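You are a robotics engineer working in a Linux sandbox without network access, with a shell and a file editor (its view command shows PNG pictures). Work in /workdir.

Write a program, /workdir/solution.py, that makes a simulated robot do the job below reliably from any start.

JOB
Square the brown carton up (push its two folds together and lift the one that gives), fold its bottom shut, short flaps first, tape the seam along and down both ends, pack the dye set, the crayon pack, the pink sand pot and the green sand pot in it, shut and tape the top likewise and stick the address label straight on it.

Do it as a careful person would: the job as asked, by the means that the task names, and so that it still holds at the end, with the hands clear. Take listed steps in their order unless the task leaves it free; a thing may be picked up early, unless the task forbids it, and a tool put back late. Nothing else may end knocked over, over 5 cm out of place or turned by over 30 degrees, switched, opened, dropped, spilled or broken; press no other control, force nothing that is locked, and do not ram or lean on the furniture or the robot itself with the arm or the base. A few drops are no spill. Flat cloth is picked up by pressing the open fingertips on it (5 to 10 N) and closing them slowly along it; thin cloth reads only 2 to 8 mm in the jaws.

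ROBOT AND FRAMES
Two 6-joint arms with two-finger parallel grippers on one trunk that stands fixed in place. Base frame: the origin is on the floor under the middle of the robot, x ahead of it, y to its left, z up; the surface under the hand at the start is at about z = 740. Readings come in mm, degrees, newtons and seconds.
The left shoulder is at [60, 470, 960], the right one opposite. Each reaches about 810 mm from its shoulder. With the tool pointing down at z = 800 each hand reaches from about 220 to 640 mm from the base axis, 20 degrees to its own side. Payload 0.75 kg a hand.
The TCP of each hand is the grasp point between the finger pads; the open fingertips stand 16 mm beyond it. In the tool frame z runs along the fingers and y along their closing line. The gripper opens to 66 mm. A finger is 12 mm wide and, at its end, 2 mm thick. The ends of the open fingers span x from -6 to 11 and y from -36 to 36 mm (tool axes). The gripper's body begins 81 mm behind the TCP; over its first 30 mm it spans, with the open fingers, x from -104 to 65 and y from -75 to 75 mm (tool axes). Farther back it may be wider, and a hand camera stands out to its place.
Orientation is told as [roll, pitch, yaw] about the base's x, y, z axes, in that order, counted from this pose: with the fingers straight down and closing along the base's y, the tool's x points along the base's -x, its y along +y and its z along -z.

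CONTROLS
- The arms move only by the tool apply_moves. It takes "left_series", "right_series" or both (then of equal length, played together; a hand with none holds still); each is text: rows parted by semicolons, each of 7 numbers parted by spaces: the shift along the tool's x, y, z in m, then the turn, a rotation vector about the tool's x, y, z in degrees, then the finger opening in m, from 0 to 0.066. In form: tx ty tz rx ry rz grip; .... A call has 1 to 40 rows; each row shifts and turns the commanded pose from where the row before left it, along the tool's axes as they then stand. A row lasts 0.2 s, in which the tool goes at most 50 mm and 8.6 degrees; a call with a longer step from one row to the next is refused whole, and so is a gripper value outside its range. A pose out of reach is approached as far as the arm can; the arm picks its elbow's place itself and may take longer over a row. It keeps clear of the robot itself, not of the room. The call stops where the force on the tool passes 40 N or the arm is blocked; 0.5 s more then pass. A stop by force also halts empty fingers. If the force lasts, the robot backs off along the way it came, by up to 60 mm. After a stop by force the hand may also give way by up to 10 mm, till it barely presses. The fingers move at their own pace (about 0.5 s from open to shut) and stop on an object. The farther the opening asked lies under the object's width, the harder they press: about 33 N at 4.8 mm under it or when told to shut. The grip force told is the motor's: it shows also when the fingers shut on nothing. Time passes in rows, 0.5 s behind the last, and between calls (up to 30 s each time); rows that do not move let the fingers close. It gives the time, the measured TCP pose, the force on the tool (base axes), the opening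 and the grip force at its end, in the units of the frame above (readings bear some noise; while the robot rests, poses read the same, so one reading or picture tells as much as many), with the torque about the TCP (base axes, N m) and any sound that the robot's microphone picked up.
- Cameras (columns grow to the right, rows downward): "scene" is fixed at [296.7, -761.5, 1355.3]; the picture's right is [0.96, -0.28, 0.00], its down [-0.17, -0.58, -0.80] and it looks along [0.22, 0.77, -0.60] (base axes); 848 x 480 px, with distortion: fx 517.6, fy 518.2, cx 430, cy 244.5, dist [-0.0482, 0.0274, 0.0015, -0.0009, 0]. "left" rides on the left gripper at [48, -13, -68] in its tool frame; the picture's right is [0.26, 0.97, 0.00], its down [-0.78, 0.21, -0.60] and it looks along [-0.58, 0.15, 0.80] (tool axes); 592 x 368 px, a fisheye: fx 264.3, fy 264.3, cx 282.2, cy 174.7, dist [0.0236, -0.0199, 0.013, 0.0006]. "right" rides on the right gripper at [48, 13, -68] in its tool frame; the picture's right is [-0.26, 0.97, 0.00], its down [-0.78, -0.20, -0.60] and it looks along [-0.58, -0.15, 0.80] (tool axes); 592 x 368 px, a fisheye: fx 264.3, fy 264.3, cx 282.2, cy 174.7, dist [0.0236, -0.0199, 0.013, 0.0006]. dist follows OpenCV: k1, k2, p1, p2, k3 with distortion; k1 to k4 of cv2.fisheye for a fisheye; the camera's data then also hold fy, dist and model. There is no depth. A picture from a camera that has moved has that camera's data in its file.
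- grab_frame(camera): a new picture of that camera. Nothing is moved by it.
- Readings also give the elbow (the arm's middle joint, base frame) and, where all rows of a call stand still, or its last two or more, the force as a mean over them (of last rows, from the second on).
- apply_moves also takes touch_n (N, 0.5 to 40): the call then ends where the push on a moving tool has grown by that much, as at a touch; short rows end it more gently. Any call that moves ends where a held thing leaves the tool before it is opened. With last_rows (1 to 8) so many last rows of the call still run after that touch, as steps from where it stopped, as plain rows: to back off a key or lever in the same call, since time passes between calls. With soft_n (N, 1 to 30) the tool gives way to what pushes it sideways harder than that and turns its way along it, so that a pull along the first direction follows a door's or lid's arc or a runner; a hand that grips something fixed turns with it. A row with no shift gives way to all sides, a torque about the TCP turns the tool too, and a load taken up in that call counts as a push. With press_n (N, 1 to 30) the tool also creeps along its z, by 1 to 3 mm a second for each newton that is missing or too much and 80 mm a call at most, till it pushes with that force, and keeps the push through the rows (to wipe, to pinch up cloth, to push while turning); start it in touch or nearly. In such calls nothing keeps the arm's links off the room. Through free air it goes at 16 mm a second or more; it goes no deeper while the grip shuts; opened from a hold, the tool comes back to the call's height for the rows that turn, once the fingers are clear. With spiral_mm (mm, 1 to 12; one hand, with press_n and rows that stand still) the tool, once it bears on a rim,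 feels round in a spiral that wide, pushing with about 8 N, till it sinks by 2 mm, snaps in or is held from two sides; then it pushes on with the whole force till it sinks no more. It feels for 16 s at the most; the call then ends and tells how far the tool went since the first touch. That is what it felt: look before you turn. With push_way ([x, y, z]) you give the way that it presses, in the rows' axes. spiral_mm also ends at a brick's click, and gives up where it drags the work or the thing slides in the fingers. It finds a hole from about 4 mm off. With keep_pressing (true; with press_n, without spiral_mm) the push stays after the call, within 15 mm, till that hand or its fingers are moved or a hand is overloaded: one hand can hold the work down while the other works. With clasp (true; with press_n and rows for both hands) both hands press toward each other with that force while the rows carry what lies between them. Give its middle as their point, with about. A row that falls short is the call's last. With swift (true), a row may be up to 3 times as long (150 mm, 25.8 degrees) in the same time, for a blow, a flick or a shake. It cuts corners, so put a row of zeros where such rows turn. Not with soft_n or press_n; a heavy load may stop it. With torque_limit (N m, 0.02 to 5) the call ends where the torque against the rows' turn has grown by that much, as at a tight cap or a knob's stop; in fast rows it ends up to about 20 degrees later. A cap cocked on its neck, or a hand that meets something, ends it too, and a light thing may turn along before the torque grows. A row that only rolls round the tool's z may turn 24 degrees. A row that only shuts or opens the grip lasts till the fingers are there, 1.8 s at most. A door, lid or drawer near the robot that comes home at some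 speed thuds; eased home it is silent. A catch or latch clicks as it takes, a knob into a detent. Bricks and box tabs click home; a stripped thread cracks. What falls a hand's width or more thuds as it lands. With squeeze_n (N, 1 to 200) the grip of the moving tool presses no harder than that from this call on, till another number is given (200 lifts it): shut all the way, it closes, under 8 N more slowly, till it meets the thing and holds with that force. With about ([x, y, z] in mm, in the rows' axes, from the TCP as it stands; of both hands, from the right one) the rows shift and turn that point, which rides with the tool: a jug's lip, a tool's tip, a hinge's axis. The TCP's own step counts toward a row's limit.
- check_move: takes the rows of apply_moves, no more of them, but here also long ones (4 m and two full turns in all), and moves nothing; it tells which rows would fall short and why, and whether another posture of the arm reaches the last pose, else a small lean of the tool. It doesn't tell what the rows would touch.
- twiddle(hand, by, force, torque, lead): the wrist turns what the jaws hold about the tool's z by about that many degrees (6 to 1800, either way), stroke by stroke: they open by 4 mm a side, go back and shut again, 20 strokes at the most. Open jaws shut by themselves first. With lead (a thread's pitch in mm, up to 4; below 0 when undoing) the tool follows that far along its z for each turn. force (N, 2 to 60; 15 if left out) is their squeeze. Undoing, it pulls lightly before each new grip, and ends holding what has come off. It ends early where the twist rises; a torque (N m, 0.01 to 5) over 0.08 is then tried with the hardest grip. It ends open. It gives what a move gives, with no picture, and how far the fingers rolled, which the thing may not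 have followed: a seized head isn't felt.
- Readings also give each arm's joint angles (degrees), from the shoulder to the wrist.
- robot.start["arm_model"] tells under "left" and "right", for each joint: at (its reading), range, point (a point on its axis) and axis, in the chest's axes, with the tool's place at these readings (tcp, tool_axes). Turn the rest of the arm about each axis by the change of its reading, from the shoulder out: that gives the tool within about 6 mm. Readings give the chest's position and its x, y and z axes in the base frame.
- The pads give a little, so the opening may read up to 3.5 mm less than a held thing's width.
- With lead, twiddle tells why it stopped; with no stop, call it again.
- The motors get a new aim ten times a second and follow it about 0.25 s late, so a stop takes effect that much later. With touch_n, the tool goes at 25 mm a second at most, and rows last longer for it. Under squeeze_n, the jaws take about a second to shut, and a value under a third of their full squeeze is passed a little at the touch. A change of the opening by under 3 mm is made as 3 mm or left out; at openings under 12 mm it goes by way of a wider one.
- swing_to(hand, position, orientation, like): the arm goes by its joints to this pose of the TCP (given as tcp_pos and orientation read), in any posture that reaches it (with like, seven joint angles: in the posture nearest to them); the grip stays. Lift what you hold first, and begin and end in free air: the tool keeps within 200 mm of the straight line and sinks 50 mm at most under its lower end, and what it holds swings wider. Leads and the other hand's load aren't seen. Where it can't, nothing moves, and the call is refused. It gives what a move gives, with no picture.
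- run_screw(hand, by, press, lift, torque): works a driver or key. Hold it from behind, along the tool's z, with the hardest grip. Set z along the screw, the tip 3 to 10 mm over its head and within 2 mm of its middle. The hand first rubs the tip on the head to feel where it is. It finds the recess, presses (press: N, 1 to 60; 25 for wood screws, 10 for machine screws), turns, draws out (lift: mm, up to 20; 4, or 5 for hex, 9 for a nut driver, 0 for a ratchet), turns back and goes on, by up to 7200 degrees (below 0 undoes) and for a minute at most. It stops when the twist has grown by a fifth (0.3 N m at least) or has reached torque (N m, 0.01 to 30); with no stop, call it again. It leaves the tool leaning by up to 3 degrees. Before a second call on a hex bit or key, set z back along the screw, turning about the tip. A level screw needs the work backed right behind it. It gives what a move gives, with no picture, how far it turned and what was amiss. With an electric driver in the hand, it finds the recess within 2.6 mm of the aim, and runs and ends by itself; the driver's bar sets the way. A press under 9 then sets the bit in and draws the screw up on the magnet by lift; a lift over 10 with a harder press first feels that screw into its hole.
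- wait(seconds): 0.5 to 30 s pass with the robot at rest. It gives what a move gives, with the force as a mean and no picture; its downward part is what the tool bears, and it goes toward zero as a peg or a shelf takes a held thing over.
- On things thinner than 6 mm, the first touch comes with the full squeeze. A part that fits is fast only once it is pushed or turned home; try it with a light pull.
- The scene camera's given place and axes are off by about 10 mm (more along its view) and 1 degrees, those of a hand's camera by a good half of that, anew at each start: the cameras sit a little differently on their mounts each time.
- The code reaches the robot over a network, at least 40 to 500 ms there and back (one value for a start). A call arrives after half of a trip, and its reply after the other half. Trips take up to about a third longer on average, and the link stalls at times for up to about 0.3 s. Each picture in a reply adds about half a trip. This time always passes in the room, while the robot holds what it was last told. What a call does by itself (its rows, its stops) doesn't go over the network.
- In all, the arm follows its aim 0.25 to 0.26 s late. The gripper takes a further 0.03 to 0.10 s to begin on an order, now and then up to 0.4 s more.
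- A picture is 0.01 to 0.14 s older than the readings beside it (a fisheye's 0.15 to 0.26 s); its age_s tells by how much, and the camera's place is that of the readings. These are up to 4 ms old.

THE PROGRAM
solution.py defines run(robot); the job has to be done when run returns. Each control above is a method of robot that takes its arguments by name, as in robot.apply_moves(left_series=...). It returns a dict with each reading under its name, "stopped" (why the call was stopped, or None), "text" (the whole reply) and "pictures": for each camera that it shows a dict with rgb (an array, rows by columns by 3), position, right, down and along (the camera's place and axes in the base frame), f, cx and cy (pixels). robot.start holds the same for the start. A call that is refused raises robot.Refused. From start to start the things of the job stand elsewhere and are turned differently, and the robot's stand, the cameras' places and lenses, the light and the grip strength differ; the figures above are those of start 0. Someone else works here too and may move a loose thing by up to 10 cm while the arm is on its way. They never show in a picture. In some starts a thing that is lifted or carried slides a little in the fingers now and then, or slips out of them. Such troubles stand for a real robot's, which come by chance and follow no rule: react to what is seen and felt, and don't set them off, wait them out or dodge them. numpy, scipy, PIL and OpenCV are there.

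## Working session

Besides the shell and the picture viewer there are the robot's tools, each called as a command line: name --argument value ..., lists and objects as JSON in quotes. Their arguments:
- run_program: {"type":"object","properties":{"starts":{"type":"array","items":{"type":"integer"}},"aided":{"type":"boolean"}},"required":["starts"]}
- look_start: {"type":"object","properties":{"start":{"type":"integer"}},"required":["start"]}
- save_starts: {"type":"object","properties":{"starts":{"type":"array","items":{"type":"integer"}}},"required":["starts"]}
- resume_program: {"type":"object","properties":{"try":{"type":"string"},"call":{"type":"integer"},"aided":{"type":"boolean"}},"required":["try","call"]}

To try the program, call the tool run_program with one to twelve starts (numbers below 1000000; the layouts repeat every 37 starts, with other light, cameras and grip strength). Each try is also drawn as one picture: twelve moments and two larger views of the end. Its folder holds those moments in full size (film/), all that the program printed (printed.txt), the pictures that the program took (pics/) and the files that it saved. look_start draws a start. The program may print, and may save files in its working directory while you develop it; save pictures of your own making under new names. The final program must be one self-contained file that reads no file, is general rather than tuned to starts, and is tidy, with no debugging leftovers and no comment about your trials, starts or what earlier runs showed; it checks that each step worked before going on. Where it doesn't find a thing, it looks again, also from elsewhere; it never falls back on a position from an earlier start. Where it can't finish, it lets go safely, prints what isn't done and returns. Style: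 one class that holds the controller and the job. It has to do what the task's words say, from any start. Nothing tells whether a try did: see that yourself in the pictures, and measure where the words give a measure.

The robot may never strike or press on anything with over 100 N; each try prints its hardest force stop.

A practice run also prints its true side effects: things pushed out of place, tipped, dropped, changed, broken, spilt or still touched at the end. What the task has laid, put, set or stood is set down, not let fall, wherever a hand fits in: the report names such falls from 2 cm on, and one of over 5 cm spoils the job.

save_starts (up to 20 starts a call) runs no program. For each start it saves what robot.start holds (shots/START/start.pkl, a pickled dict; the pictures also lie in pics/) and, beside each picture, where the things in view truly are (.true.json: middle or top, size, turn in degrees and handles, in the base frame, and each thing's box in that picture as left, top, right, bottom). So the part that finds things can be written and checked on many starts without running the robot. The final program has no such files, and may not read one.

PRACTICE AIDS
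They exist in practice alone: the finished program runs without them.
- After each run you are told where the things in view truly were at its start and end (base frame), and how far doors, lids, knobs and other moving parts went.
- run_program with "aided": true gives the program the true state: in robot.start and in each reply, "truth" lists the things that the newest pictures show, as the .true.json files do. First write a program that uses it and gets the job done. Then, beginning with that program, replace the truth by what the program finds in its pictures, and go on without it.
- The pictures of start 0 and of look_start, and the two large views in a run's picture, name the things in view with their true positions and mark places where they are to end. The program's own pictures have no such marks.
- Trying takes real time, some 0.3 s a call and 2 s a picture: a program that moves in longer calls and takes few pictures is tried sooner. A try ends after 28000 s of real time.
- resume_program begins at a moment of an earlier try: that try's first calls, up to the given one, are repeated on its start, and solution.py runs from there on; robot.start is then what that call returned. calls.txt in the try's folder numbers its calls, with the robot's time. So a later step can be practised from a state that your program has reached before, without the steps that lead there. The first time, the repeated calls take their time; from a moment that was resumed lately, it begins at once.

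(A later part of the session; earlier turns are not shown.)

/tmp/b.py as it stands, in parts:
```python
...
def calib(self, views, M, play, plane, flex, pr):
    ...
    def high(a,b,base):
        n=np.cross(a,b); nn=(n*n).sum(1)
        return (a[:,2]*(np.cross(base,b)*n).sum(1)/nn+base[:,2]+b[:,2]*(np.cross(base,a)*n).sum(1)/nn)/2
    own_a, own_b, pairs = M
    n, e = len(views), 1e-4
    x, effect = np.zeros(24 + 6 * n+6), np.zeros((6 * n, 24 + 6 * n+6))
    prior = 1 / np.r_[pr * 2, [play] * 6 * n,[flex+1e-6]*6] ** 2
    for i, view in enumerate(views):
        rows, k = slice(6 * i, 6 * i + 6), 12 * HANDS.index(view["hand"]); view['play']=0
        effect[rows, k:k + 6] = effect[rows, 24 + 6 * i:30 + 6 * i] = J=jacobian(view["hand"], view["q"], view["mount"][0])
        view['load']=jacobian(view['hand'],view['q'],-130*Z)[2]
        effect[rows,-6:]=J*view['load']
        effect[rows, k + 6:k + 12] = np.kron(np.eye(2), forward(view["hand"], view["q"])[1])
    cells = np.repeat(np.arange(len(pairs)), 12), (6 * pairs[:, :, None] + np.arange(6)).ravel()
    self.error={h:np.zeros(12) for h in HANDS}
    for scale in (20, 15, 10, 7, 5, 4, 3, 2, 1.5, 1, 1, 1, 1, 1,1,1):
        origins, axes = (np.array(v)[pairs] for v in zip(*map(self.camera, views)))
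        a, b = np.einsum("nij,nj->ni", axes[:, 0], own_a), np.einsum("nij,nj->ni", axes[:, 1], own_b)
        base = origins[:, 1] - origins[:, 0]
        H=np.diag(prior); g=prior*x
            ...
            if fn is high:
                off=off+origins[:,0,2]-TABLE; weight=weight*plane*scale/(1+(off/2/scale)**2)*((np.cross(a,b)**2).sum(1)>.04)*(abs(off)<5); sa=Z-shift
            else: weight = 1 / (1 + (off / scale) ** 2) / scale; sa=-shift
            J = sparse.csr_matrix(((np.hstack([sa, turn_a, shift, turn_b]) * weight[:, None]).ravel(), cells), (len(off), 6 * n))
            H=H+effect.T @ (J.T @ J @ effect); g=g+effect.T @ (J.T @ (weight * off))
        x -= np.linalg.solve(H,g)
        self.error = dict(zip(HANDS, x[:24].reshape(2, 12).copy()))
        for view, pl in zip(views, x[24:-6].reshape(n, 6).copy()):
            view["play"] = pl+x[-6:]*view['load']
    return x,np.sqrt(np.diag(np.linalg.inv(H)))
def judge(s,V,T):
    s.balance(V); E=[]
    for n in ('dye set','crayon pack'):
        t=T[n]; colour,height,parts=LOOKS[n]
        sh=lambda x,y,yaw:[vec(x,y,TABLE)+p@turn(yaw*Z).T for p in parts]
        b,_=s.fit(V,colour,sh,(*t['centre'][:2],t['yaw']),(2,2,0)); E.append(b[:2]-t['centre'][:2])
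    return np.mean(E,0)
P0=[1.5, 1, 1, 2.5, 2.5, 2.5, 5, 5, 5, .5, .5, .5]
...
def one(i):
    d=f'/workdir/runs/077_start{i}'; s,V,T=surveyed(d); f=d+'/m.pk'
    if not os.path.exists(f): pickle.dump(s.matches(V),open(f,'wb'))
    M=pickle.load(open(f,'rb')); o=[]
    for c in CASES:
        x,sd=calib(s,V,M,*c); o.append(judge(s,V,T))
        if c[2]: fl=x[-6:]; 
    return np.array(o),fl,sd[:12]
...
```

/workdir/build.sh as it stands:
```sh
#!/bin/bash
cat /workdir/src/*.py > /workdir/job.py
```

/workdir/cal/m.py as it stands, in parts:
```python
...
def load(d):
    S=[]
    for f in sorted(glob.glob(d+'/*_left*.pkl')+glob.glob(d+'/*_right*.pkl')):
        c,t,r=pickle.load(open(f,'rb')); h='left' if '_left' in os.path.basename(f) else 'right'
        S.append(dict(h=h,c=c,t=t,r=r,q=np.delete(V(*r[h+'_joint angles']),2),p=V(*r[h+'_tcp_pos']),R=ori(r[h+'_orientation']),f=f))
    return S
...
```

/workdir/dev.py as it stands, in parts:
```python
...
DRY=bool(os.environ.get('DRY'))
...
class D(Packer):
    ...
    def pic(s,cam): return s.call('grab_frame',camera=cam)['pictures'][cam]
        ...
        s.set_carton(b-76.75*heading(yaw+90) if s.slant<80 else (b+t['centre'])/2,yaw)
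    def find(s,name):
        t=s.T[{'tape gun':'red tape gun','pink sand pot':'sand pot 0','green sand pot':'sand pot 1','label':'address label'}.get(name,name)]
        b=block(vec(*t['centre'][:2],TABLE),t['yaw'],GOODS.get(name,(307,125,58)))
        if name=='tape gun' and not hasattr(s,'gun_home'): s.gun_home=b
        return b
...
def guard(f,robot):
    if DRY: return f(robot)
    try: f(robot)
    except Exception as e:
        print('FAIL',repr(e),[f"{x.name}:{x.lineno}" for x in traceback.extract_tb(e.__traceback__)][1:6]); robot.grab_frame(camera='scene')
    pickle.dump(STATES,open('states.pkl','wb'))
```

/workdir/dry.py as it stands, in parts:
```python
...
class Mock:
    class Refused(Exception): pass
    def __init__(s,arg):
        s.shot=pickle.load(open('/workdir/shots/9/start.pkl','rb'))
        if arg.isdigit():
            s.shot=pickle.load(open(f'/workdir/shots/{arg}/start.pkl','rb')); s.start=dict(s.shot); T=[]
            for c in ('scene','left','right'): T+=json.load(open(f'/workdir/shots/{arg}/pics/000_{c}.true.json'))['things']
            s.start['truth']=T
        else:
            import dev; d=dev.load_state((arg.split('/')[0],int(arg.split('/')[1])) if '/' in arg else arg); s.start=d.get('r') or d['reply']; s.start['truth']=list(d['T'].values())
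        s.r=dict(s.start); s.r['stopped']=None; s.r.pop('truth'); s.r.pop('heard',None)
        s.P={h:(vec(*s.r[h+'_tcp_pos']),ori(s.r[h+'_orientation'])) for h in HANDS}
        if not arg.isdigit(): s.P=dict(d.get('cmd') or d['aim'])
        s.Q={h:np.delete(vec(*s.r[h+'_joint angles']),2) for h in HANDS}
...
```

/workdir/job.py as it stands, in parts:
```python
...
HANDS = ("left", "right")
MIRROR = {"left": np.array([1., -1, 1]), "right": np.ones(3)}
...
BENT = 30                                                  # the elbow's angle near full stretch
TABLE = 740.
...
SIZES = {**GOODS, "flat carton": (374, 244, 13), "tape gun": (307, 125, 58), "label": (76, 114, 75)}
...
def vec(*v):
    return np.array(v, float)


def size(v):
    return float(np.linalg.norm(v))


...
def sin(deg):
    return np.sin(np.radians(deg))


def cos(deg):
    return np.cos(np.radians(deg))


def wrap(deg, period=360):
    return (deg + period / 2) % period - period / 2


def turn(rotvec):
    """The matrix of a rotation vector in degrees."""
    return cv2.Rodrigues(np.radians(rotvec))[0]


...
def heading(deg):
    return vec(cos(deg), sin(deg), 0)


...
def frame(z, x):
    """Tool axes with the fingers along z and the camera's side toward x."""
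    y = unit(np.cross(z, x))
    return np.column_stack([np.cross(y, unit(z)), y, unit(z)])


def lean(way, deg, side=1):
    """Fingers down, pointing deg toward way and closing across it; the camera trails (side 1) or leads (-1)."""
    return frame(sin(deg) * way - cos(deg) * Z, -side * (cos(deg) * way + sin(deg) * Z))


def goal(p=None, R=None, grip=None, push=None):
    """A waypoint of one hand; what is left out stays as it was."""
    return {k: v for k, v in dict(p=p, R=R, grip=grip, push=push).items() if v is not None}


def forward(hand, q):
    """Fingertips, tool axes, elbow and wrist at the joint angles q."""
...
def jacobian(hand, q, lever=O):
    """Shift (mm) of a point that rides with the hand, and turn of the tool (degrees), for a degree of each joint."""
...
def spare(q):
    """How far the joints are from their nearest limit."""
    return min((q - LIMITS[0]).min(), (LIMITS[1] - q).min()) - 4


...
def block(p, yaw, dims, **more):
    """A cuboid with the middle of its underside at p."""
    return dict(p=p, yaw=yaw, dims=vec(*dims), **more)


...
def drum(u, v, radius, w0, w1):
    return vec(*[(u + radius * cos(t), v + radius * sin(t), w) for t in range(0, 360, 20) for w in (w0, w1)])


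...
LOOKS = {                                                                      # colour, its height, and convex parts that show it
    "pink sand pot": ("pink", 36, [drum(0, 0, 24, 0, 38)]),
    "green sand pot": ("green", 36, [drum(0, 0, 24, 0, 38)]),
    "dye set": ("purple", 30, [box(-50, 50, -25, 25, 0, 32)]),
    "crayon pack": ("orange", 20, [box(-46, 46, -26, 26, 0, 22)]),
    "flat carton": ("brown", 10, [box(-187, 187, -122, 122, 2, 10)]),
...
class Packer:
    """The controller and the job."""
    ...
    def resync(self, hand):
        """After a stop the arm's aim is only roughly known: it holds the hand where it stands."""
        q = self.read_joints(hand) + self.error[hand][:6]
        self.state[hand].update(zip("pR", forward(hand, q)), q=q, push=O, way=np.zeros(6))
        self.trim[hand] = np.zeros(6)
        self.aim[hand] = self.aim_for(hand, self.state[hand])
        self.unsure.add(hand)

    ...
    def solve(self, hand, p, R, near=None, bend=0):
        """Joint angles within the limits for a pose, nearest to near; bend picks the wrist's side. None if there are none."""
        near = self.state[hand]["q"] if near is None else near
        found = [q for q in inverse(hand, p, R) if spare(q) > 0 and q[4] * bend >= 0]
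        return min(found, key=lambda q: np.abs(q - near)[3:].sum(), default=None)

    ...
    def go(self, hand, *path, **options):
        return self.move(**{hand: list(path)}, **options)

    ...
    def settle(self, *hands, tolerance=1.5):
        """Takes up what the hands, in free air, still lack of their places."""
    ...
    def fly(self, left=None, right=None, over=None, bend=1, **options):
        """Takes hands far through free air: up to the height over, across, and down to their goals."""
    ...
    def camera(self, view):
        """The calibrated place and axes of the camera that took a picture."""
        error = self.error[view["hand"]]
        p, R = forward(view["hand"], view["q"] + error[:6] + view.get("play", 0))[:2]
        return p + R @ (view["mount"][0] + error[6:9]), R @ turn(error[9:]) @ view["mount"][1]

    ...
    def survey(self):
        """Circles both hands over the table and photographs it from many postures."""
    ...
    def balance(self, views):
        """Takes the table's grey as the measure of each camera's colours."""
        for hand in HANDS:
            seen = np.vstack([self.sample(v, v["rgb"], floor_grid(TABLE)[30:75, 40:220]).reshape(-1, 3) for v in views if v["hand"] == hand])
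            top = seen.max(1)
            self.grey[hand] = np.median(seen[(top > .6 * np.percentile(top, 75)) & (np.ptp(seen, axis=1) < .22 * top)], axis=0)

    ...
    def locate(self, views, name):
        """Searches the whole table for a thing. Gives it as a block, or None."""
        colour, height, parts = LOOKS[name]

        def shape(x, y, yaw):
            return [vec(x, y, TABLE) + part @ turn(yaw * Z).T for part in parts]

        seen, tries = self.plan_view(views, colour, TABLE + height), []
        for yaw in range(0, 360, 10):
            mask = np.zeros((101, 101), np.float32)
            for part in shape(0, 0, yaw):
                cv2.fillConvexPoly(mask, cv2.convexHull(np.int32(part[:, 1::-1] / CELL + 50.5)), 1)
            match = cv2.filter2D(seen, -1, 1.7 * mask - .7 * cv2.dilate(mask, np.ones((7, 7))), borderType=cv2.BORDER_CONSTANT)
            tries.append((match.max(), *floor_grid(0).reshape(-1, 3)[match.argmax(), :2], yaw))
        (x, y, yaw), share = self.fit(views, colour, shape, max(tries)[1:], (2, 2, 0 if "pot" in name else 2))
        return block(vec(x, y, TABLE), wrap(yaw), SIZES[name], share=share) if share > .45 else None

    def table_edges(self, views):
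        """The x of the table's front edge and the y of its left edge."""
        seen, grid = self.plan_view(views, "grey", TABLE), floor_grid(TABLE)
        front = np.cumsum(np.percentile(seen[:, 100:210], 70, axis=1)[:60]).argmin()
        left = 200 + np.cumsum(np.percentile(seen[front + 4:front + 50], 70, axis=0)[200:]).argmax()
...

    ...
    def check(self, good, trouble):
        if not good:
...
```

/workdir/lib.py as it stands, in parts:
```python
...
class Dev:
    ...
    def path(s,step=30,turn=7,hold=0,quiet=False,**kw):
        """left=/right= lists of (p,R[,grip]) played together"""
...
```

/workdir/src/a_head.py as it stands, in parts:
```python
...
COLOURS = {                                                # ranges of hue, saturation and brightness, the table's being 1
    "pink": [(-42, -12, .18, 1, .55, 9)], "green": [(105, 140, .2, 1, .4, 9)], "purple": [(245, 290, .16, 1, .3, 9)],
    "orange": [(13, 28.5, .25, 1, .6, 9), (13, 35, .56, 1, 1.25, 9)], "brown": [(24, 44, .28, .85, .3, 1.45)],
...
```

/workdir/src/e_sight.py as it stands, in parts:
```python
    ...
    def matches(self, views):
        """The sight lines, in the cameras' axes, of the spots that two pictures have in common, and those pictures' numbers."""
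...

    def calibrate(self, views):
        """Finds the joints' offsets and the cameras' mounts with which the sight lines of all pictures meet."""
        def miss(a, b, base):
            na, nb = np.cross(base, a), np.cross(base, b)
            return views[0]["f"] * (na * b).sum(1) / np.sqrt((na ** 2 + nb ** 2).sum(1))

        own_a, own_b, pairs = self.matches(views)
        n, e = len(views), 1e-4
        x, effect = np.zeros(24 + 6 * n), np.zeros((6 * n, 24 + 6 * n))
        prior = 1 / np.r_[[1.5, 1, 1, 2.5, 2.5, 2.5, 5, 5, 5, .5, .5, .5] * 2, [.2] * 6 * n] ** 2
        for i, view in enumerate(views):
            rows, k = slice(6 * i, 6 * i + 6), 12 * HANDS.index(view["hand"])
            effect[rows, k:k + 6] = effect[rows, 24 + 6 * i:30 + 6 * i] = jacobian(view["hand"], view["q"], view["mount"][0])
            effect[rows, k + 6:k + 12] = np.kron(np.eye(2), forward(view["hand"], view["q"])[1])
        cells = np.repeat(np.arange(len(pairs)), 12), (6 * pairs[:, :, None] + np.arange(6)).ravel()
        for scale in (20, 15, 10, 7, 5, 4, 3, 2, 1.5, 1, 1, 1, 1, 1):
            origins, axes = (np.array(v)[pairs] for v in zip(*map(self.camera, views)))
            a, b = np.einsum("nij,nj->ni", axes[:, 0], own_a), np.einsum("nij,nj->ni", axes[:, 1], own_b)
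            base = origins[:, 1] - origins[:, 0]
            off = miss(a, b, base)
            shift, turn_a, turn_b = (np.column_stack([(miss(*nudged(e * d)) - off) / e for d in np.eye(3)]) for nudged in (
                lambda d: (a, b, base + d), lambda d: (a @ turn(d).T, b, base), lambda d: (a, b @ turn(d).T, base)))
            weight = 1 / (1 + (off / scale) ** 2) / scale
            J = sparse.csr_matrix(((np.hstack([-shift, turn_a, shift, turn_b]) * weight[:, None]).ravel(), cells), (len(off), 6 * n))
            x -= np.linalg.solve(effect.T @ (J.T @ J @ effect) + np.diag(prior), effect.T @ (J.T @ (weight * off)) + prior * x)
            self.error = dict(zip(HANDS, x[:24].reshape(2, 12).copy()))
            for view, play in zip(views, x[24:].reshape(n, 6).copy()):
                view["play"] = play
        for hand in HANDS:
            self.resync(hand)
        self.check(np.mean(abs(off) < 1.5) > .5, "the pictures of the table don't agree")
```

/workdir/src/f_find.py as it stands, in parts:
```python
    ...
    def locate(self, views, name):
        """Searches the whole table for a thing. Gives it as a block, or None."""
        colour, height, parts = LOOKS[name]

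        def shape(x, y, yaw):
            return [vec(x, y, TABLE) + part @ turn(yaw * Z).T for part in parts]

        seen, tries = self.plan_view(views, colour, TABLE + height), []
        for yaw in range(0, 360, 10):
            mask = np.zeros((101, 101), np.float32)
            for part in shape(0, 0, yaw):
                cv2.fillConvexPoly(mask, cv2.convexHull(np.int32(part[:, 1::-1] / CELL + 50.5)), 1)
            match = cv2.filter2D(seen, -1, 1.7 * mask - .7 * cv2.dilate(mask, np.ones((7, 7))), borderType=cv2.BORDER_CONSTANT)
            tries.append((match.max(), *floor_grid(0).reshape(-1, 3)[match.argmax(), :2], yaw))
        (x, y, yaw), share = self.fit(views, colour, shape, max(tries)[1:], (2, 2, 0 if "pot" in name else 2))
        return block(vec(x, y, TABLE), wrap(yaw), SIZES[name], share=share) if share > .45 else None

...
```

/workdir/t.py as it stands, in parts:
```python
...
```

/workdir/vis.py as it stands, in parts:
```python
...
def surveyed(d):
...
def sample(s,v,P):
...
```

```bash
cd /workdir; python3 - <<'E'
import re
s=open('/tmp/b.py').read()
s=s.replace("effect[rows,-6:]=J*view['load']","effect[rows.start:rows.start+3,-6+k//4:(-3 if k==0 else None)]=np.eye(3)")
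s=s.replace("""view["play"] = pl+x[-6:]*view['load']""","""view["play"] = pl; view['sh']=x[-6:].reshape(2,3)[HANDS.index(view['hand'])].copy()""")
s=s.replace("view['play']=0","view['play']=0; view['sh']=0")
s=s.replace("def judge","_c=Packer.camera\ndef cam(s,v):\n    o,A=_c(s,v); return o+v.get('sh',0),A\nPacker.camera=cam\ndef judge")
s=re.sub("CASES=.*","CASES=[(.06,1,0,P0),(.06,1,4,P0)]",s)
s=s.replace("if c[2]: fl=x[-6:]; ","if c[2]: fl=np.r_[x[-6:],x[:6],x[12:18]]")
open('/tmp/c.py','w').write(s)
E
export OMP_NUM_THREADS=1; time python3 /tmp/c.py
```

```text
[[-2, 5], [-2, 3]] [ 0.96 -2.19  0.79 -0.96  2.19 -2.35  0.22  0.18  0.09 -2.09  0.94 -0.84  1.71  0.07 -0.02 -4.5  -1.41 -0.44]
[[-3, 5], [-3, 6]] [ 0.3   0.88  0.5  -0.3  -0.88  1.86 -0.72 -0.2   0.29 -0.34  1.46  0.96 -0.13 -0.1   0.01  3.42 -1.86  2.93]
[[1, -4], [1, -3]] [-0.19  0.75 -2.28  0.19 -0.75 -0.15  0.05 -0.06 -0.71  1.   -0.04  1.4  -0.65 -0.53  0.3   1.25  1.38  1.38]
[[0, -2], [-1, -1]] [-0.03  0.07 -3.18  0.03 -0.07 -0.77 -0.02 -0.2  -0.37  0.86 -0.27  2.75  0.5   0.09 -0.07 -1.97  0.78  0.4 ]
[[-8, 6], [-7, 4]] [-0.2  -2.13  1.34  0.2   2.13 -0.21  0.9   0.38  0.07 -4.57  2.17 -0.22  0.05 -0.16  0.1   0.35  1.62  1.  ]
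[[-1, -1], [-1, 1]] [-1.22  1.4   0.34  1.22 -1.4  -0.85  1.64  0.22 -0.01 -3.99 -0.68  3.68 -0.89 -0.04  0.24  1.81  1.43  1.2 ]
[[-2, 2], [0, 0]] [ 1.4  -1.67  0.57 -1.4   1.67  0.23 -0.97  0.06 -0.09  1.62  1.21 -0.41  1.8  -0.05  0.13 -4.66 -1.6  -2.28]
[[-1, 0], [-1, -2]] [-0.64 -1.98  1.21  0.64  1.98 -0.47  1.29  0.14  0.17 -2.8  -0.95  2.12 -0.38 -0.01  0.12 -0.41  2.58 -0.06]
[[5, -2], [6, -3]] [ 0.39 -1.49  0.07 -0.39  1.49  0.68  0.38  0.36 -0.65 -0.01 -1.26 -4.07  0.65  0.26 -0.22 -3.34 -0.61  2.55]
[[6, 0], [7, -1]] [-0.38 -1.79 -0.26  0.38  1.79  0.2   1.07  0.34 -0.37 -2.8  -1.79  0.5   0.39  0.1  -0.29 -1.93 -0.66  2.3 ]
[[-4, 1], [-4, 0]] [-0.5  -1.42 -0.81  0.5   1.42 -1.02  1.24  0.09 -0.08 -3.35  0.45 -2.4  -0.54  0.07 -0.26  0.94  2.61  1.1 ]
[[6, 0], [6, 0]] [-0.41 -1.31 -0.16  0.41  1.31  0.87  1.3   0.33 -0.28 -3.92 -2.01 -1.57  0.44  0.11  0.04 -1.41 -1.33  1.42]
[[4.0594539862728665, 3.178705187126775], [4.056245184896988, 2.681922506959016]] [0.34 0.13 0.14 0.06 0.09 0.49 0.6  0.49 1.48 0.05 0.05 0.49]
real	0m10.012s
user	0m17.745s
sys	0m1.208s
```

```bash
cd /workdir; python3 - <<'E'
s=open('src/e_sight.py').read()
i=s.index('    def calibrate')
s=s[:i]+'''    def calibrate(self, views):
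        """Finds the joints' offsets and the cameras' mounts with which the pictures' sight lines meet, those of the table on it."""
        def misses(a, b, base):
            """By how many pixels two sight lines miss each other, and how high over the first camera they come nearest."""
            na, nb, across = np.cross(base, a), np.cross(base, b), np.cross(a, b)
            return np.stack([views[0]["f"] * (na * b).sum(1) / np.sqrt((na ** 2 + nb ** 2).sum(1)),
                             a[:, 2] * (nb * across).sum(1) / ((across ** 2).sum(1) + 1e-6)])

        own_a, own_b, pairs = self.matches(views)
        n, e = len(views), 1e-4
        x, effect = np.zeros(24 + 6 * n), np.zeros((6 * n, 24 + 6 * n))
        prior = 1 / np.r_[[1.5, 1, 1, 2.5, 2.5, 2.5, 5, 5, 5, .5, .5, .5] * 2, [.08] * 6 * n] ** 2
        for i, view in enumerate(views):
            rows, k = slice(6 * i, 6 * i + 6), 12 * HANDS.index(view["hand"])
            effect[rows, k:k + 6] = effect[rows, 24 + 6 * i:30 + 6 * i] = jacobian(view["hand"], view["q"], view["mount"][0])
            effect[rows, k + 6:k + 12] = np.kron(np.eye(2), forward(view["hand"], view["q"])[1])
        cells = np.repeat(np.arange(2 * len(pairs)), 12), np.tile((6 * pairs[:, :, None] + np.arange(6)).ravel(), 2)
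        for scale in (20, 15, 10, 7, 5, 4, 3, 2, 1.5, 1, 1, 1, 1, 1, 1):
            origins, axes = (np.array(v)[pairs] for v in zip(*map(self.camera, views)))
            a, b = np.einsum("nij,nj->ni", axes[:, 0], own_a), np.einsum("nij,nj->ni", axes[:, 1], own_b)
            base = origins[:, 1] - origins[:, 0]
            off = misses(a, b, base)
            shift, turn_a, turn_b = (np.stack([(misses(*nudged(e * d)) - off) / e for d in np.eye(3)], -1) for nudged in (
                lambda d: (a, b, base + d), lambda d: (a @ turn(d).T, b, base), lambda d: (a, b @ turn(d).T, base)))
            off[1] += origins[:, 0, 2] - TABLE
            weight = np.tile(1 / (1 + (off[0] / scale) ** 2) / scale, (2, 1))
            weight[1] *= (scale < 3) * (abs(off[1]) < 5) * (abs((a * b).sum(1)) < .98) / (1 + (off[1] / 2 / scale) ** 2)
            slopes = np.dstack([vec(O, Z)[:, None] - shift, turn_a, shift, turn_b]) * weight[..., None]
            J = sparse.csr_matrix((slopes.ravel(), cells), (off.size, 6 * n))
            x -= np.linalg.solve(effect.T @ (J.T @ J @ effect) + np.diag(prior), effect.T @ (J.T @ (weight * off).ravel()) + prior * x)
            self.error = dict(zip(HANDS, x[:24].reshape(2, 12).copy()))
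            for view, play in zip(views, x[24:].reshape(n, 6).copy()):
                view["play"] = play
        for hand in HANDS:
            self.resync(hand)
        self.check(np.mean(abs(off[0]) < 1.5) > .5, "the pictures of the table don't agree")
'''
open('src/e_sight.py','w').write(s)
E
rm runs/077_start*/cal.pk; export OMP_NUM_THREADS=1; python3 t.py; cat lay.py | head -40; python3 -c "
import json
for t in json.load(open('shots/9/pics/000_scene.true.json'))['things']:
    if 'label' in t['name'] or 'feeder' in t['name']: print(t)"
```

```text
_start0 pi -2,6,0(0.6) green sand pot NONE dy -1,5,0(0.8) cr -2,7,0(0.9) fl -2,1,1(0.9) ta 13,1,0(0.7) la -7,-2,0(0.7) [275. 455.] 4s
_start1 pi -2,6,0(0.6) gr -5,4,0(0.5) dy -4,6,1(0.8) cr -2,4,0(0.8) fl -2,2,2(0.9) ta 17,10,0(0.7) la -8,-2,1(0.6) [225. 450.] 5s
_start2 pi 2,-4,0(0.6) gr 0,-4,0(0.5) dy 0,-4,0(0.6) cr 2,-5,0(0.8) fl 9,-1,0(0.9) ta 3,1,-1(0.7) la 5,1,0(0.6) [230. 390.] 5s
_start3 pi 0,-1,0(0.6) green sand pot NONE dy -0,-2,-0(0.8) cr 0,-2,0(0.9) fl 6,-2,-1(0.9) ta 4,2,0(0.8) la 3,-1,-1(0.6) [230. 345.] 4s
_start4 pi -8,6,0(0.6) gr -9,5,0(0.5) dy -8,7,0(0.8) cr -8,5,0(0.7) fl -3,4,0(0.9) ta 3,4,0(0.7) la -6,-6,0(0.6) [220. 405.] 4s
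_start5 pi -0,0,0(0.7) gr 0,0,0(0.5) dy -2,-0,-1(0.8) cr 0,0,-0(0.7) fl 7,-4,-0(0.9) ta -0,0,0(0.8) la 2,1,-1(0.7) [275. 495.] 4s
_start6 pi -2,2,0(0.6) green sand pot NONE dy -2,4,1(0.8) cr -0,2,0(0.9) fl 2,3,1(0.9) ta 14,2,0(0.7) la -5,-1,0(0.6) [275. 450.] 4s
_start7 pi -2,0,0(0.6) green sand pot NONE dy 0,0,0(0.8) cr -2,-1,-0(0.8) fl -3,-6,-1(0.9) ta -2,-3,-2(0.7) la 4,-1,-1(0.7) [220. 545.] 4s
_start8 pi 6,-2,0(0.7) gr 6,-2,0(0.5) dy 5,-2,0(0.8) cr 6,-2,-0(0.9) fl 4,2,0(0.9) ta 8,-3,0(0.7) la 4,6,-0(0.7) [230. 445.] 4s
_start9 pi 7,0,0(0.6) gr 8,2,0(0.5) dy 6,0,0(0.8) cr 7,-0,-0(0.9) fl 2,5,0(0.9) ta 11,-2,-0(0.7) la -0,9,0(0.7) [235. 495.] 4s
start10 pi -4,0,0(0.6) gr -4,0,0(0.5) dy -5,1,0(0.8) cr -3,1,0(0.8) fl 3,-7,0(0.9) ta -1,3,0(0.7) la -1,-4,0(0.7) [175. 400.] 4s
start11 pi 6,2,0(0.6) gr 5,2,0(0.5) dy 6,1,0(0.8) cr 6,0,-0(0.8) fl 3,3,0(0.9) ta 10,-1,-1(0.8) la 1,6,0(0.6) [190. 400.] 4s
import json,glob,pickle,numpy as np
L={}
for i in range(37):
    T={}
    for c in ('scene','left','right'):
        for t in json.load(open(f'/workdir/shots/{i}/pics/000_{c}.true.json'))['things']:
            n=t['name']
            if n=='sand pot': n+=' 1' if 'sand pot 0' in T and T['sand pot 0']['centre']!=t['centre'] else ' 0'
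            T[n]=t
    L[i]=T
{'name': 'address label', 'centre': [611.0, 151.0, 815.0], 'size': [76.0, 114.0, 0.0], 'yaw': -103.0, 'tilt': 0, 'foot_top_z': [814.0, 816.0], 'box': [417, 156, 483, 185]}
```

```bash
cd /workdir; cat > /tmp/a.py <<'E'
import sys; sys.path.insert(0,'/workdir')
from vis import *
rows=[]
for i,ks in ((2,(0,4,6)),(10,(0,2,6))):
    s,V,T=surveyed(f'/workdir/runs/077_start{i}'); c=vec(*T['address label']['centre']); r=[]
    for k in ks:
        v=V[k]; o,A=s.camera(v); A=frame(c-20*Z-o,np.cross(c-o,Z)); h=120/size(c-o)
        L=np.stack(np.broadcast_arrays(*np.meshgrid(*[np.linspace(-h,h,400)]*2),1),-1)
        r.append(s.sample(v,v['rgb'],o+L@A.T))
    rows.append(np.hstack(r)); print(T['address label'])
cv2.imwrite('/workdir/v/a.png',np.vstack(rows)[...,::-1])
E
python3 /tmp/a.py
```

```text
{'name': 'address label', 'centre': [555.0, 90.0, 815.0], 'size': [76.0, 114.0, 0.0], 'yaw': -90.0, 'tilt': 0, 'foot_top_z': [814.0, 816.0]}
{'name': 'address label', 'centre': [535.0, 58.0, 815.0], 'size': [76.0, 114.0, 0.0], 'yaw': -63.0, 'tilt': 0, 'foot_top_z': [814.0, 816.0]}
```

View /workdir/v/a.png

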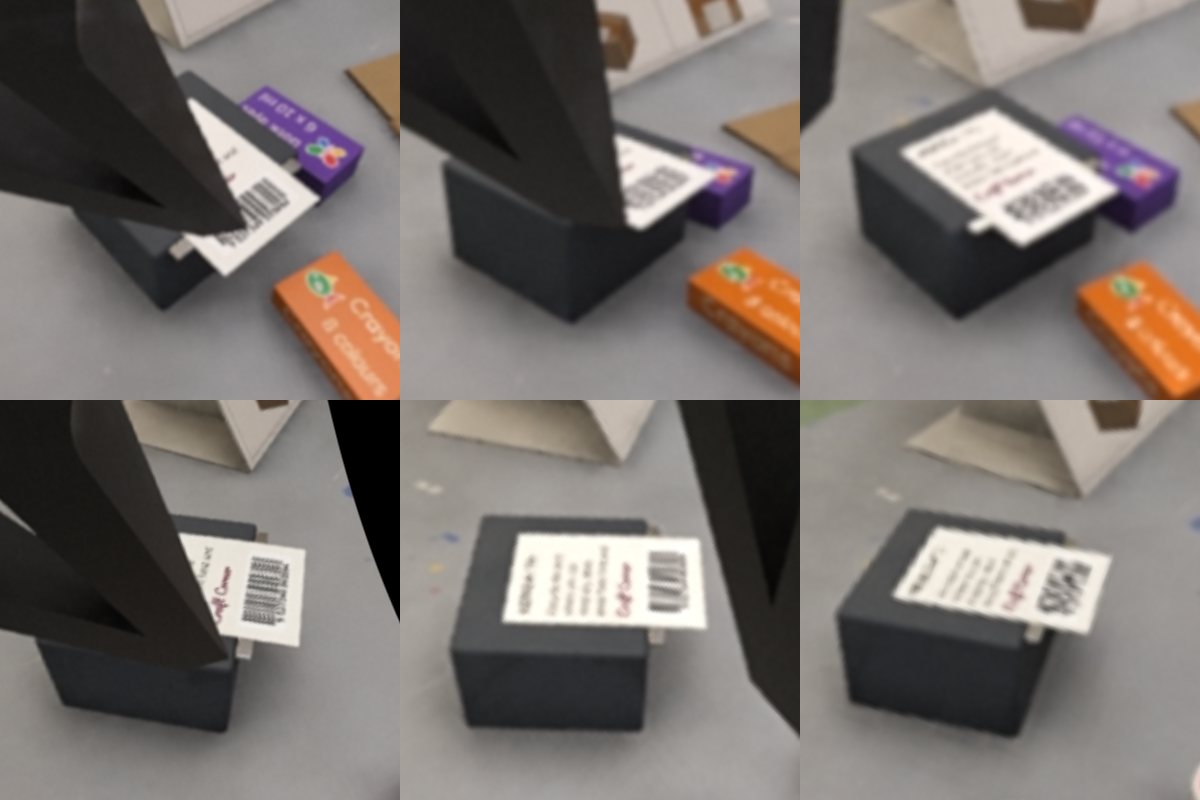

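```bash
cd /workdir
python3 - <<'E'
s=open('/workdir/dev.py').read()
s=s.replace("    def find(s,name):\n","""    def begin(s):
        if DRY:
            for n in LOOKS: s.things[n]=s.tfind(n)
            return
        V=s.survey(); s.calibrate(V); s.balance(V)
        for n in LOOKS: s.things[n]=s.locate(V,n)
        s.edges=s.table_edges(V)
    def tfind(s,name):
        if name=='flat carton':
            t=s.T['brown carton']; return block(vec(*t['centre'][:2],TABLE)+75*heading(t['yaw']),t['yaw'],SIZES[name])
""").replace("GOODS.get(name,(307,125,58))","SIZES[name]")
open('/workdir/dev.py','w').write(s)
E
cat > solution.py <<'E'
import sys; sys.path.insert(0,'/workdir')
from dev import *
def job(robot):
    s=D(robot); s.verbose=0; s.begin(); s.verbose=1
    L=s.things['label']; way=heading(wrap(L['yaw']+90,180)); end=L['p']+75*Z-57*way
    t=s.T['address label']['centre']; dip={555:30,535:45,611:55}.get(int(t[0]),45)
    def lab(tag):
        if not DRY: s.pic(hand); print(tag,s.T['address label'])
    z=cos(dip)*way-sin(dip)*Z; nrm=sin(dip)*way+cos(dip)*Z
    opts=[(spare(q),h,k) for h in HANDS for k in (1,-1) for q in [s.solve(h,end+18*way,frame(z,k*np.cross(Z,way)),bend=1)] if q is not None and q[2]>BENT and abs(q[4])>20]
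    print(dip,opts); _,hand,k=max(opts); R=frame(z,k*np.cross(Z,way)); other=HANDS[hand=='left']
    s.fly(**{other:goal(vec(250,-400,1000)*MIRROR[other],lean(X,20),66)},over=1000)
    tip=end+16*z    # lower finger's tip with the label's end on its pad
    p=tip+17*nrm-3*Z
    s.fly(**{hand:goal(p-35*way+80*Z,R,34)},over=950)
    s.go(hand,goal(p-30*way),step=15); s.settle(hand); s.go(hand,goal(),hold=2); lab('before')
    s.go(hand,goal(p),step=5,hold=2); lab('in')
    q=end+16*way+2*Z
    s.go(hand,goal((p+q)/2,grip=16),goal(q,grip=0),step=3,hold=3); lab('shut')
    s.go(hand,goal(q-15*way+25*Z),step=6,hold=2); lab('pull')
    s.go(hand,goal(q-30*way+110*Z),step=10,hold=2); lab('up')
    C=s.things['flat carton']; a=heading(wrap(C['yaw']+90,180)-90); w=a if hand=='left' else -a; c=C['p']-75*a+11*Z
    def at(back,h,d): return goal(c-back*w+h*Z,frame(cos(d)*w-sin(d)*Z,k*np.cross(Z,w)))
    s.fly(**{hand:at(0,130,55)},over=920,hold=2); lab('over'); s.pic('scene')
    s.go(hand,at(0,75,55),step=8,hold=2); lab('75')
    s.go(hand,at(15,45,55),step=8,hold=2); lab('45')
    s.go(hand,at(38,10,50),step=8,hold=2); lab('10'); s.pic('scene')
    s.go(hand,goal(grip=12),hold=2); s.go(hand,at(65,15,50),step=6,hold=2); lab('off')
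    s.go(hand,at(90,90,50),step=12,hold=2); lab('away')
def run(robot): guard(job,robot)
E
for i in 2 10 9; do python3 dry.py $i; done
```

```text
Traceback (most recent call last):
  File "/workdir/dry.py", line 38, in <module>
    try: runpy.run_path("/workdir/solution.py")["run"](m)
         ~~~~~~~~~~~~~~~~~~~~~~~~~~~~~~~~~~~~~~~~~~~~~^^^
  File "/workdir/solution.py", line 30, in run
    def run(robot): guard(job,robot)
                    ~~~~~^^^^^^^^^^^
  File "/workdir/dev.py", line 114, in guard
    if DRY: return f(robot)
                   ~^^^^^^^
  File "/workdir/solution.py", line 4, in job
    s=D(robot); s.verbose=0; s.begin(); s.verbose=1
                             ~~~~~~~^^
  File "/workdir/dev.py", line 84, in begin
    for n in LOOKS: s.things[n]=s.tfind(n)
                                ~~~~~~~^^^
  File "/workdir/dev.py", line 91, in tfind
    t=s.T['brown carton']; return block(vec(*t['centre'][:2],TABLE)+75*heading(t['yaw']),t['yaw'],SIZES[name])
      ~~~^^^^^^^^^^^^^^^^
KeyError: 'brown carton'
Traceback (most recent call last):
  File "/workdir/dry.py", line 38, in <module>
    try: runpy.run_path("/workdir/solution.py")["run"](m)
         ~~~~~~~~~~~~~~~~~~~~~~~~~~~~~~~~~~~~~~~~~~~~~^^^
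  File "/workdir/solution.py", line 30, in run
    def run(robot): guard(job,robot)
                    ~~~~~^^^^^^^^^^^
  File "/workdir/dev.py", line 114, in guard
    if DRY: return f(robot)
                   ~^^^^^^^
  File "/workdir/solution.py", line 4, in job
    s=D(robot); s.verbose=0; s.begin(); s.verbose=1
                             ~~~~~~~^^
  File "/workdir/dev.py", line 84, in begin
    for n in LOOKS: s.things[n]=s.tfind(n)
                                ~~~~~~~^^^
  File "/workdir/dev.py", line 92, in tfind
    t=s.T[{'tape gun':'red tape gun','pink sand pot':'sand pot 0','green sand pot':'sand pot 1','label':'address label'}.get(name,name)]
      ~~~^^^^^^^^^^^^^^^^^^^^^^^^^^^^^^^^^^^^^^^^^^^^^^^^^^^^^^^^^^^^^^^^^^^^^^^^^^^^^^^^^^^^^^^^^^^^^^^^^^^^^^^^^^^^^^^^^^^^^^^^^^^^^^^
KeyError: 'red tape gun'
Traceback (most recent call last):
  File "/workdir/dry.py", line 38, in <module>
    try: runpy.run_path("/workdir/solution.py")["run"](m)
         ~~~~~~~~~~~~~~~~~~~~~~~~~~~~~~~~~~~~~~~~~~~~~^^^
  File "/workdir/solution.py", line 30, in run
    def run(robot): guard(job,robot)
                    ~~~~~^^^^^^^^^^^
  File "/workdir/dev.py", line 114, in guard
    if DRY: return f(robot)
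                   ~^^^^^^^
  File "/workdir/solution.py", line 4, in job
    s=D(robot); s.verbose=0; s.begin(); s.verbose=1
                             ~~~~~~~^^
  File "/workdir/dev.py", line 84, in begin
    for n in LOOKS: s.things[n]=s.tfind(n)
                                ~~~~~~~^^^
  File "/workdir/dev.py", line 92, in tfind
    t=s.T[{'tape gun':'red tape gun','pink sand pot':'sand pot 0','green sand pot':'sand pot 1','label':'address label'}.get(name,name)]
      ~~~^^^^^^^^^^^^^^^^^^^^^^^^^^^^^^^^^^^^^^^^^^^^^^^^^^^^^^^^^^^^^^^^^^^^^^^^^^^^^^^^^^^^^^^^^^^^^^^^^^^^^^^^^^^^^^^^^^^^^^^^^^^^^^^
KeyError: 'red tape gun'
```

```bash
cd /workdir; mkdir -p lay; cat > /tmp/a.py <<'E'
import sys; sys.path.insert(0,'/workdir')
from vis import *
from multiprocessing import Pool
def one(i):
    s,V,T=surveyed(f'/workdir/runs/077_start{i}'); s.balance(V); d=D.__new__(D); d.T=T
    th={n:d.tfind(n) for n in LOOKS}
    pk=s.locate(V,'pink sand pot')
    if size(pk['p']-th['pink sand pot']['p'])>30: th['pink sand pot'],th['green sand pot']=th['green sand pot'],th['pink sand pot']
    pickle.dump((th,s.table_edges(V)),open(f'/workdir/lay/{i}.pkl','wb'))
    # green statistics
    g=th['green sand pot']['p']; o=[]
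    for nm,P in (('top',g+drum(0,0,14,38,38)),('side',g+drum(0,0,24,12,24))):
        px=np.vstack([sample(s,v,P)/s.grey[v['hand']] for v in V]); h=cv2.cvtColor(np.float32(px[None]),cv2.COLOR_RGB2HSV)[0]; h=h[h[:,2]>.4]
        o.append(np.round(np.percentile(h,(15,50,85),axis=0).T,2).tolist())
    return o
for o in Pool(2).map(one,range(0,12)): print(o)
E
python3 /tmp/a.py | head -5
python3 - <<'E'
s=open('/workdir/dev.py').read()
s=s.replace("""            for n in LOOKS: s.things[n]=s.tfind(n)
""","""            s.things,s.edges=pickle.load(open(f'/workdir/lay/{s.robot.arg}.pkl','rb'))
""").replace("        s.edges=s.table_edges(V)\n","        s.edges=s.table_edges(V); pickle.dump((s.things,s.edges),open('lay.pkl','wb'))\n")
open('/workdir/dev.py','w').write(s)
s=open('/workdir/dry.py').read()
s=s.replace("    def __init__(s,arg):\n","    def __init__(s,arg):\n        s.arg=arg\n")
open('/workdir/dry.py','w').write(s)
E
for i in 2 10 9; do python3 dry.py $i 2>&1 | tail -8; done
```

```text
[[[114.27, 118.61, 121.83], [0.22, 0.31, 0.46], [0.94, 1.12, 1.33]], [[78.35, 118.75, 126.68], [0.03, 0.19, 0.5], [0.48, 0.91, 1.28]]]
[[[111.54, 123.5, 125.88], [0.18, 0.38, 0.52], [0.88, 0.97, 1.36]], [[44.37, 103.02, 126.19], [0.02, 0.09, 0.46], [0.69, 0.96, 1.43]]]
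[[[120.91, 124.02, 125.61], [0.21, 0.45, 0.54], [0.93, 1.01, 1.3]], [[58.9, 120.77, 131.04], [0.03, 0.16, 0.44], [0.57, 0.95, 1.31]]]
[[[120.74, 123.73, 126.28], [0.23, 0.41, 0.53], [0.93, 1.06, 1.32]], [[56.87, 110.7, 124.25], [0.05, 0.13, 0.44], [0.51, 1.0, 1.37]]]
[[[105.98, 122.55, 125.62], [0.05, 0.28, 0.5], [0.94, 1.13, 1.41]], [[74.77, 124.06, 251.7], [0.01, 0.07, 0.46], [0.82, 0.95, 1.34]]]
dry ok, time 28.799999999999997
30 [(np.float64(21.88534805188953), 'left', 1), (np.float64(21.88534805188953), 'left', -1)]
FAIL the left hand can't reach [ 455. -197.  881.] ['run:30', 'guard:114', 'job:24', 'fly:430']
dry ok, time 46.2
45 [(np.float64(3.208515760749023), 'left', 1), (np.float64(15.695636967775883), 'right', 1), (np.float64(15.695636967775883), 'right', -1)]
dry ok, time 47.00000000000001
55 [(np.float64(27.597643682598175), 'left', 1), (np.float64(27.597643682598175), 'left', -1)]
   job:27 17 left SINGULAR [  43   53   70 -130  -40    5]
```

```bash
cd /workdir; sed -i 's/"green": \[(105, 140, .2, 1, .4, 9)\]/"green": [(100, 145, .11, 1, .4, 9)]/' src/a_head.py; sed -i 's/if share > .45 else None/if share > .35 else None/' src/f_find.py; python3 t.py | cut -c1-50
sed -i "s/c=C\['p'\]-75\*a+11\*Z/c=C['p']-(190 if hand=='left' else -60)*a+11*Z; w=unit((c-MIRROR[hand]*SHOULDER)*(1,1,0)); w=unit(w+(a if hand=='left' else -a)); c=c+40*a*(hand=='left')-30*X/" solution.py; for i in 2 10 9; do python3 dry.py $i 2>&1 | tail -8; done
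```

```text
_start0 pi -2,6,0(0.6) gr 0,6,0(0.6) dy -1,5,0(0.8
_start1 pi -2,6,0(0.6) gr -4,4,0(0.7) dy -4,6,1(0.
_start2 pi 2,-4,0(0.6) gr 1,-4,0(0.6) dy 0,-4,0(0.
_start3 pi 0,-1,0(0.6) gr 0,-2,0(0.6) dy -0,-2,-0(
_start4 pi -8,6,0(0.6) gr -9,5,0(0.7) dy -8,7,0(0.
_start5 pi -0,0,0(0.7) gr 0,0,0(0.7) dy -2,-0,-1(0
_start6 pi -2,2,0(0.6) gr -0,2,0(0.7) dy -2,4,1(0.
_start7 pi -2,0,0(0.6) gr -0,-2,0(0.6) dy 0,0,0(0.
_start8 pi 6,-2,0(0.7) gr 6,-2,0(0.7) dy 5,-2,0(0.
_start9 pi 7,0,0(0.6) gr 8,0,0(0.7) dy 6,0,0(0.8) 
start10 pi -4,0,0(0.6) gr -4,0,0(0.7) dy -5,1,0(0.
start11 pi 6,2,0(0.6) gr 6,2,0(0.7) dy 6,1,0(0.8) 
dry ok, time 28.799999999999997
30 [(np.float64(21.88534805188953), 'left', 1), (np.float64(21.88534805188953), 'left', -1)]
FAIL the left hand can't reach [ 451. -127.  881.] ['run:30', 'guard:114', 'job:24', 'fly:430']
dry ok, time 46.0
45 [(np.float64(3.208515760749023), 'left', 1), (np.float64(15.695636967775883), 'right', 1), (np.float64(15.695636967775883), 'right', -1)]
   job:28 5 right DECK [-20  16 161 100  39 -86]
   job:29 7 right DECK [-29 -11 161  62  47 -47]
dry ok, time 44.60000000000001
55 [(np.float64(27.597643682598175), 'left', 1), (np.float64(27.597643682598175), 'left', -1)]
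   job:27 10 left SINGULAR [ 45  37 105 -92 -16 -17]
```

```bash
cd /workdir; sed -i "s/c=c+40\*a\*(hand=='left')-30\*X/c=c+40*a-30*X if hand=='left' else C['p']-90*a+50*X+11*Z/" solution.py; for i in 10; do python3 dry.py $i 2>&1 | tail -8; done
```

```text
dry ok, time 45.199999999999996
45 [(np.float64(3.208515760749023), 'left', 1), (np.float64(15.695636967775883), 'right', 1), (np.float64(15.695636967775883), 'right', -1)]
```

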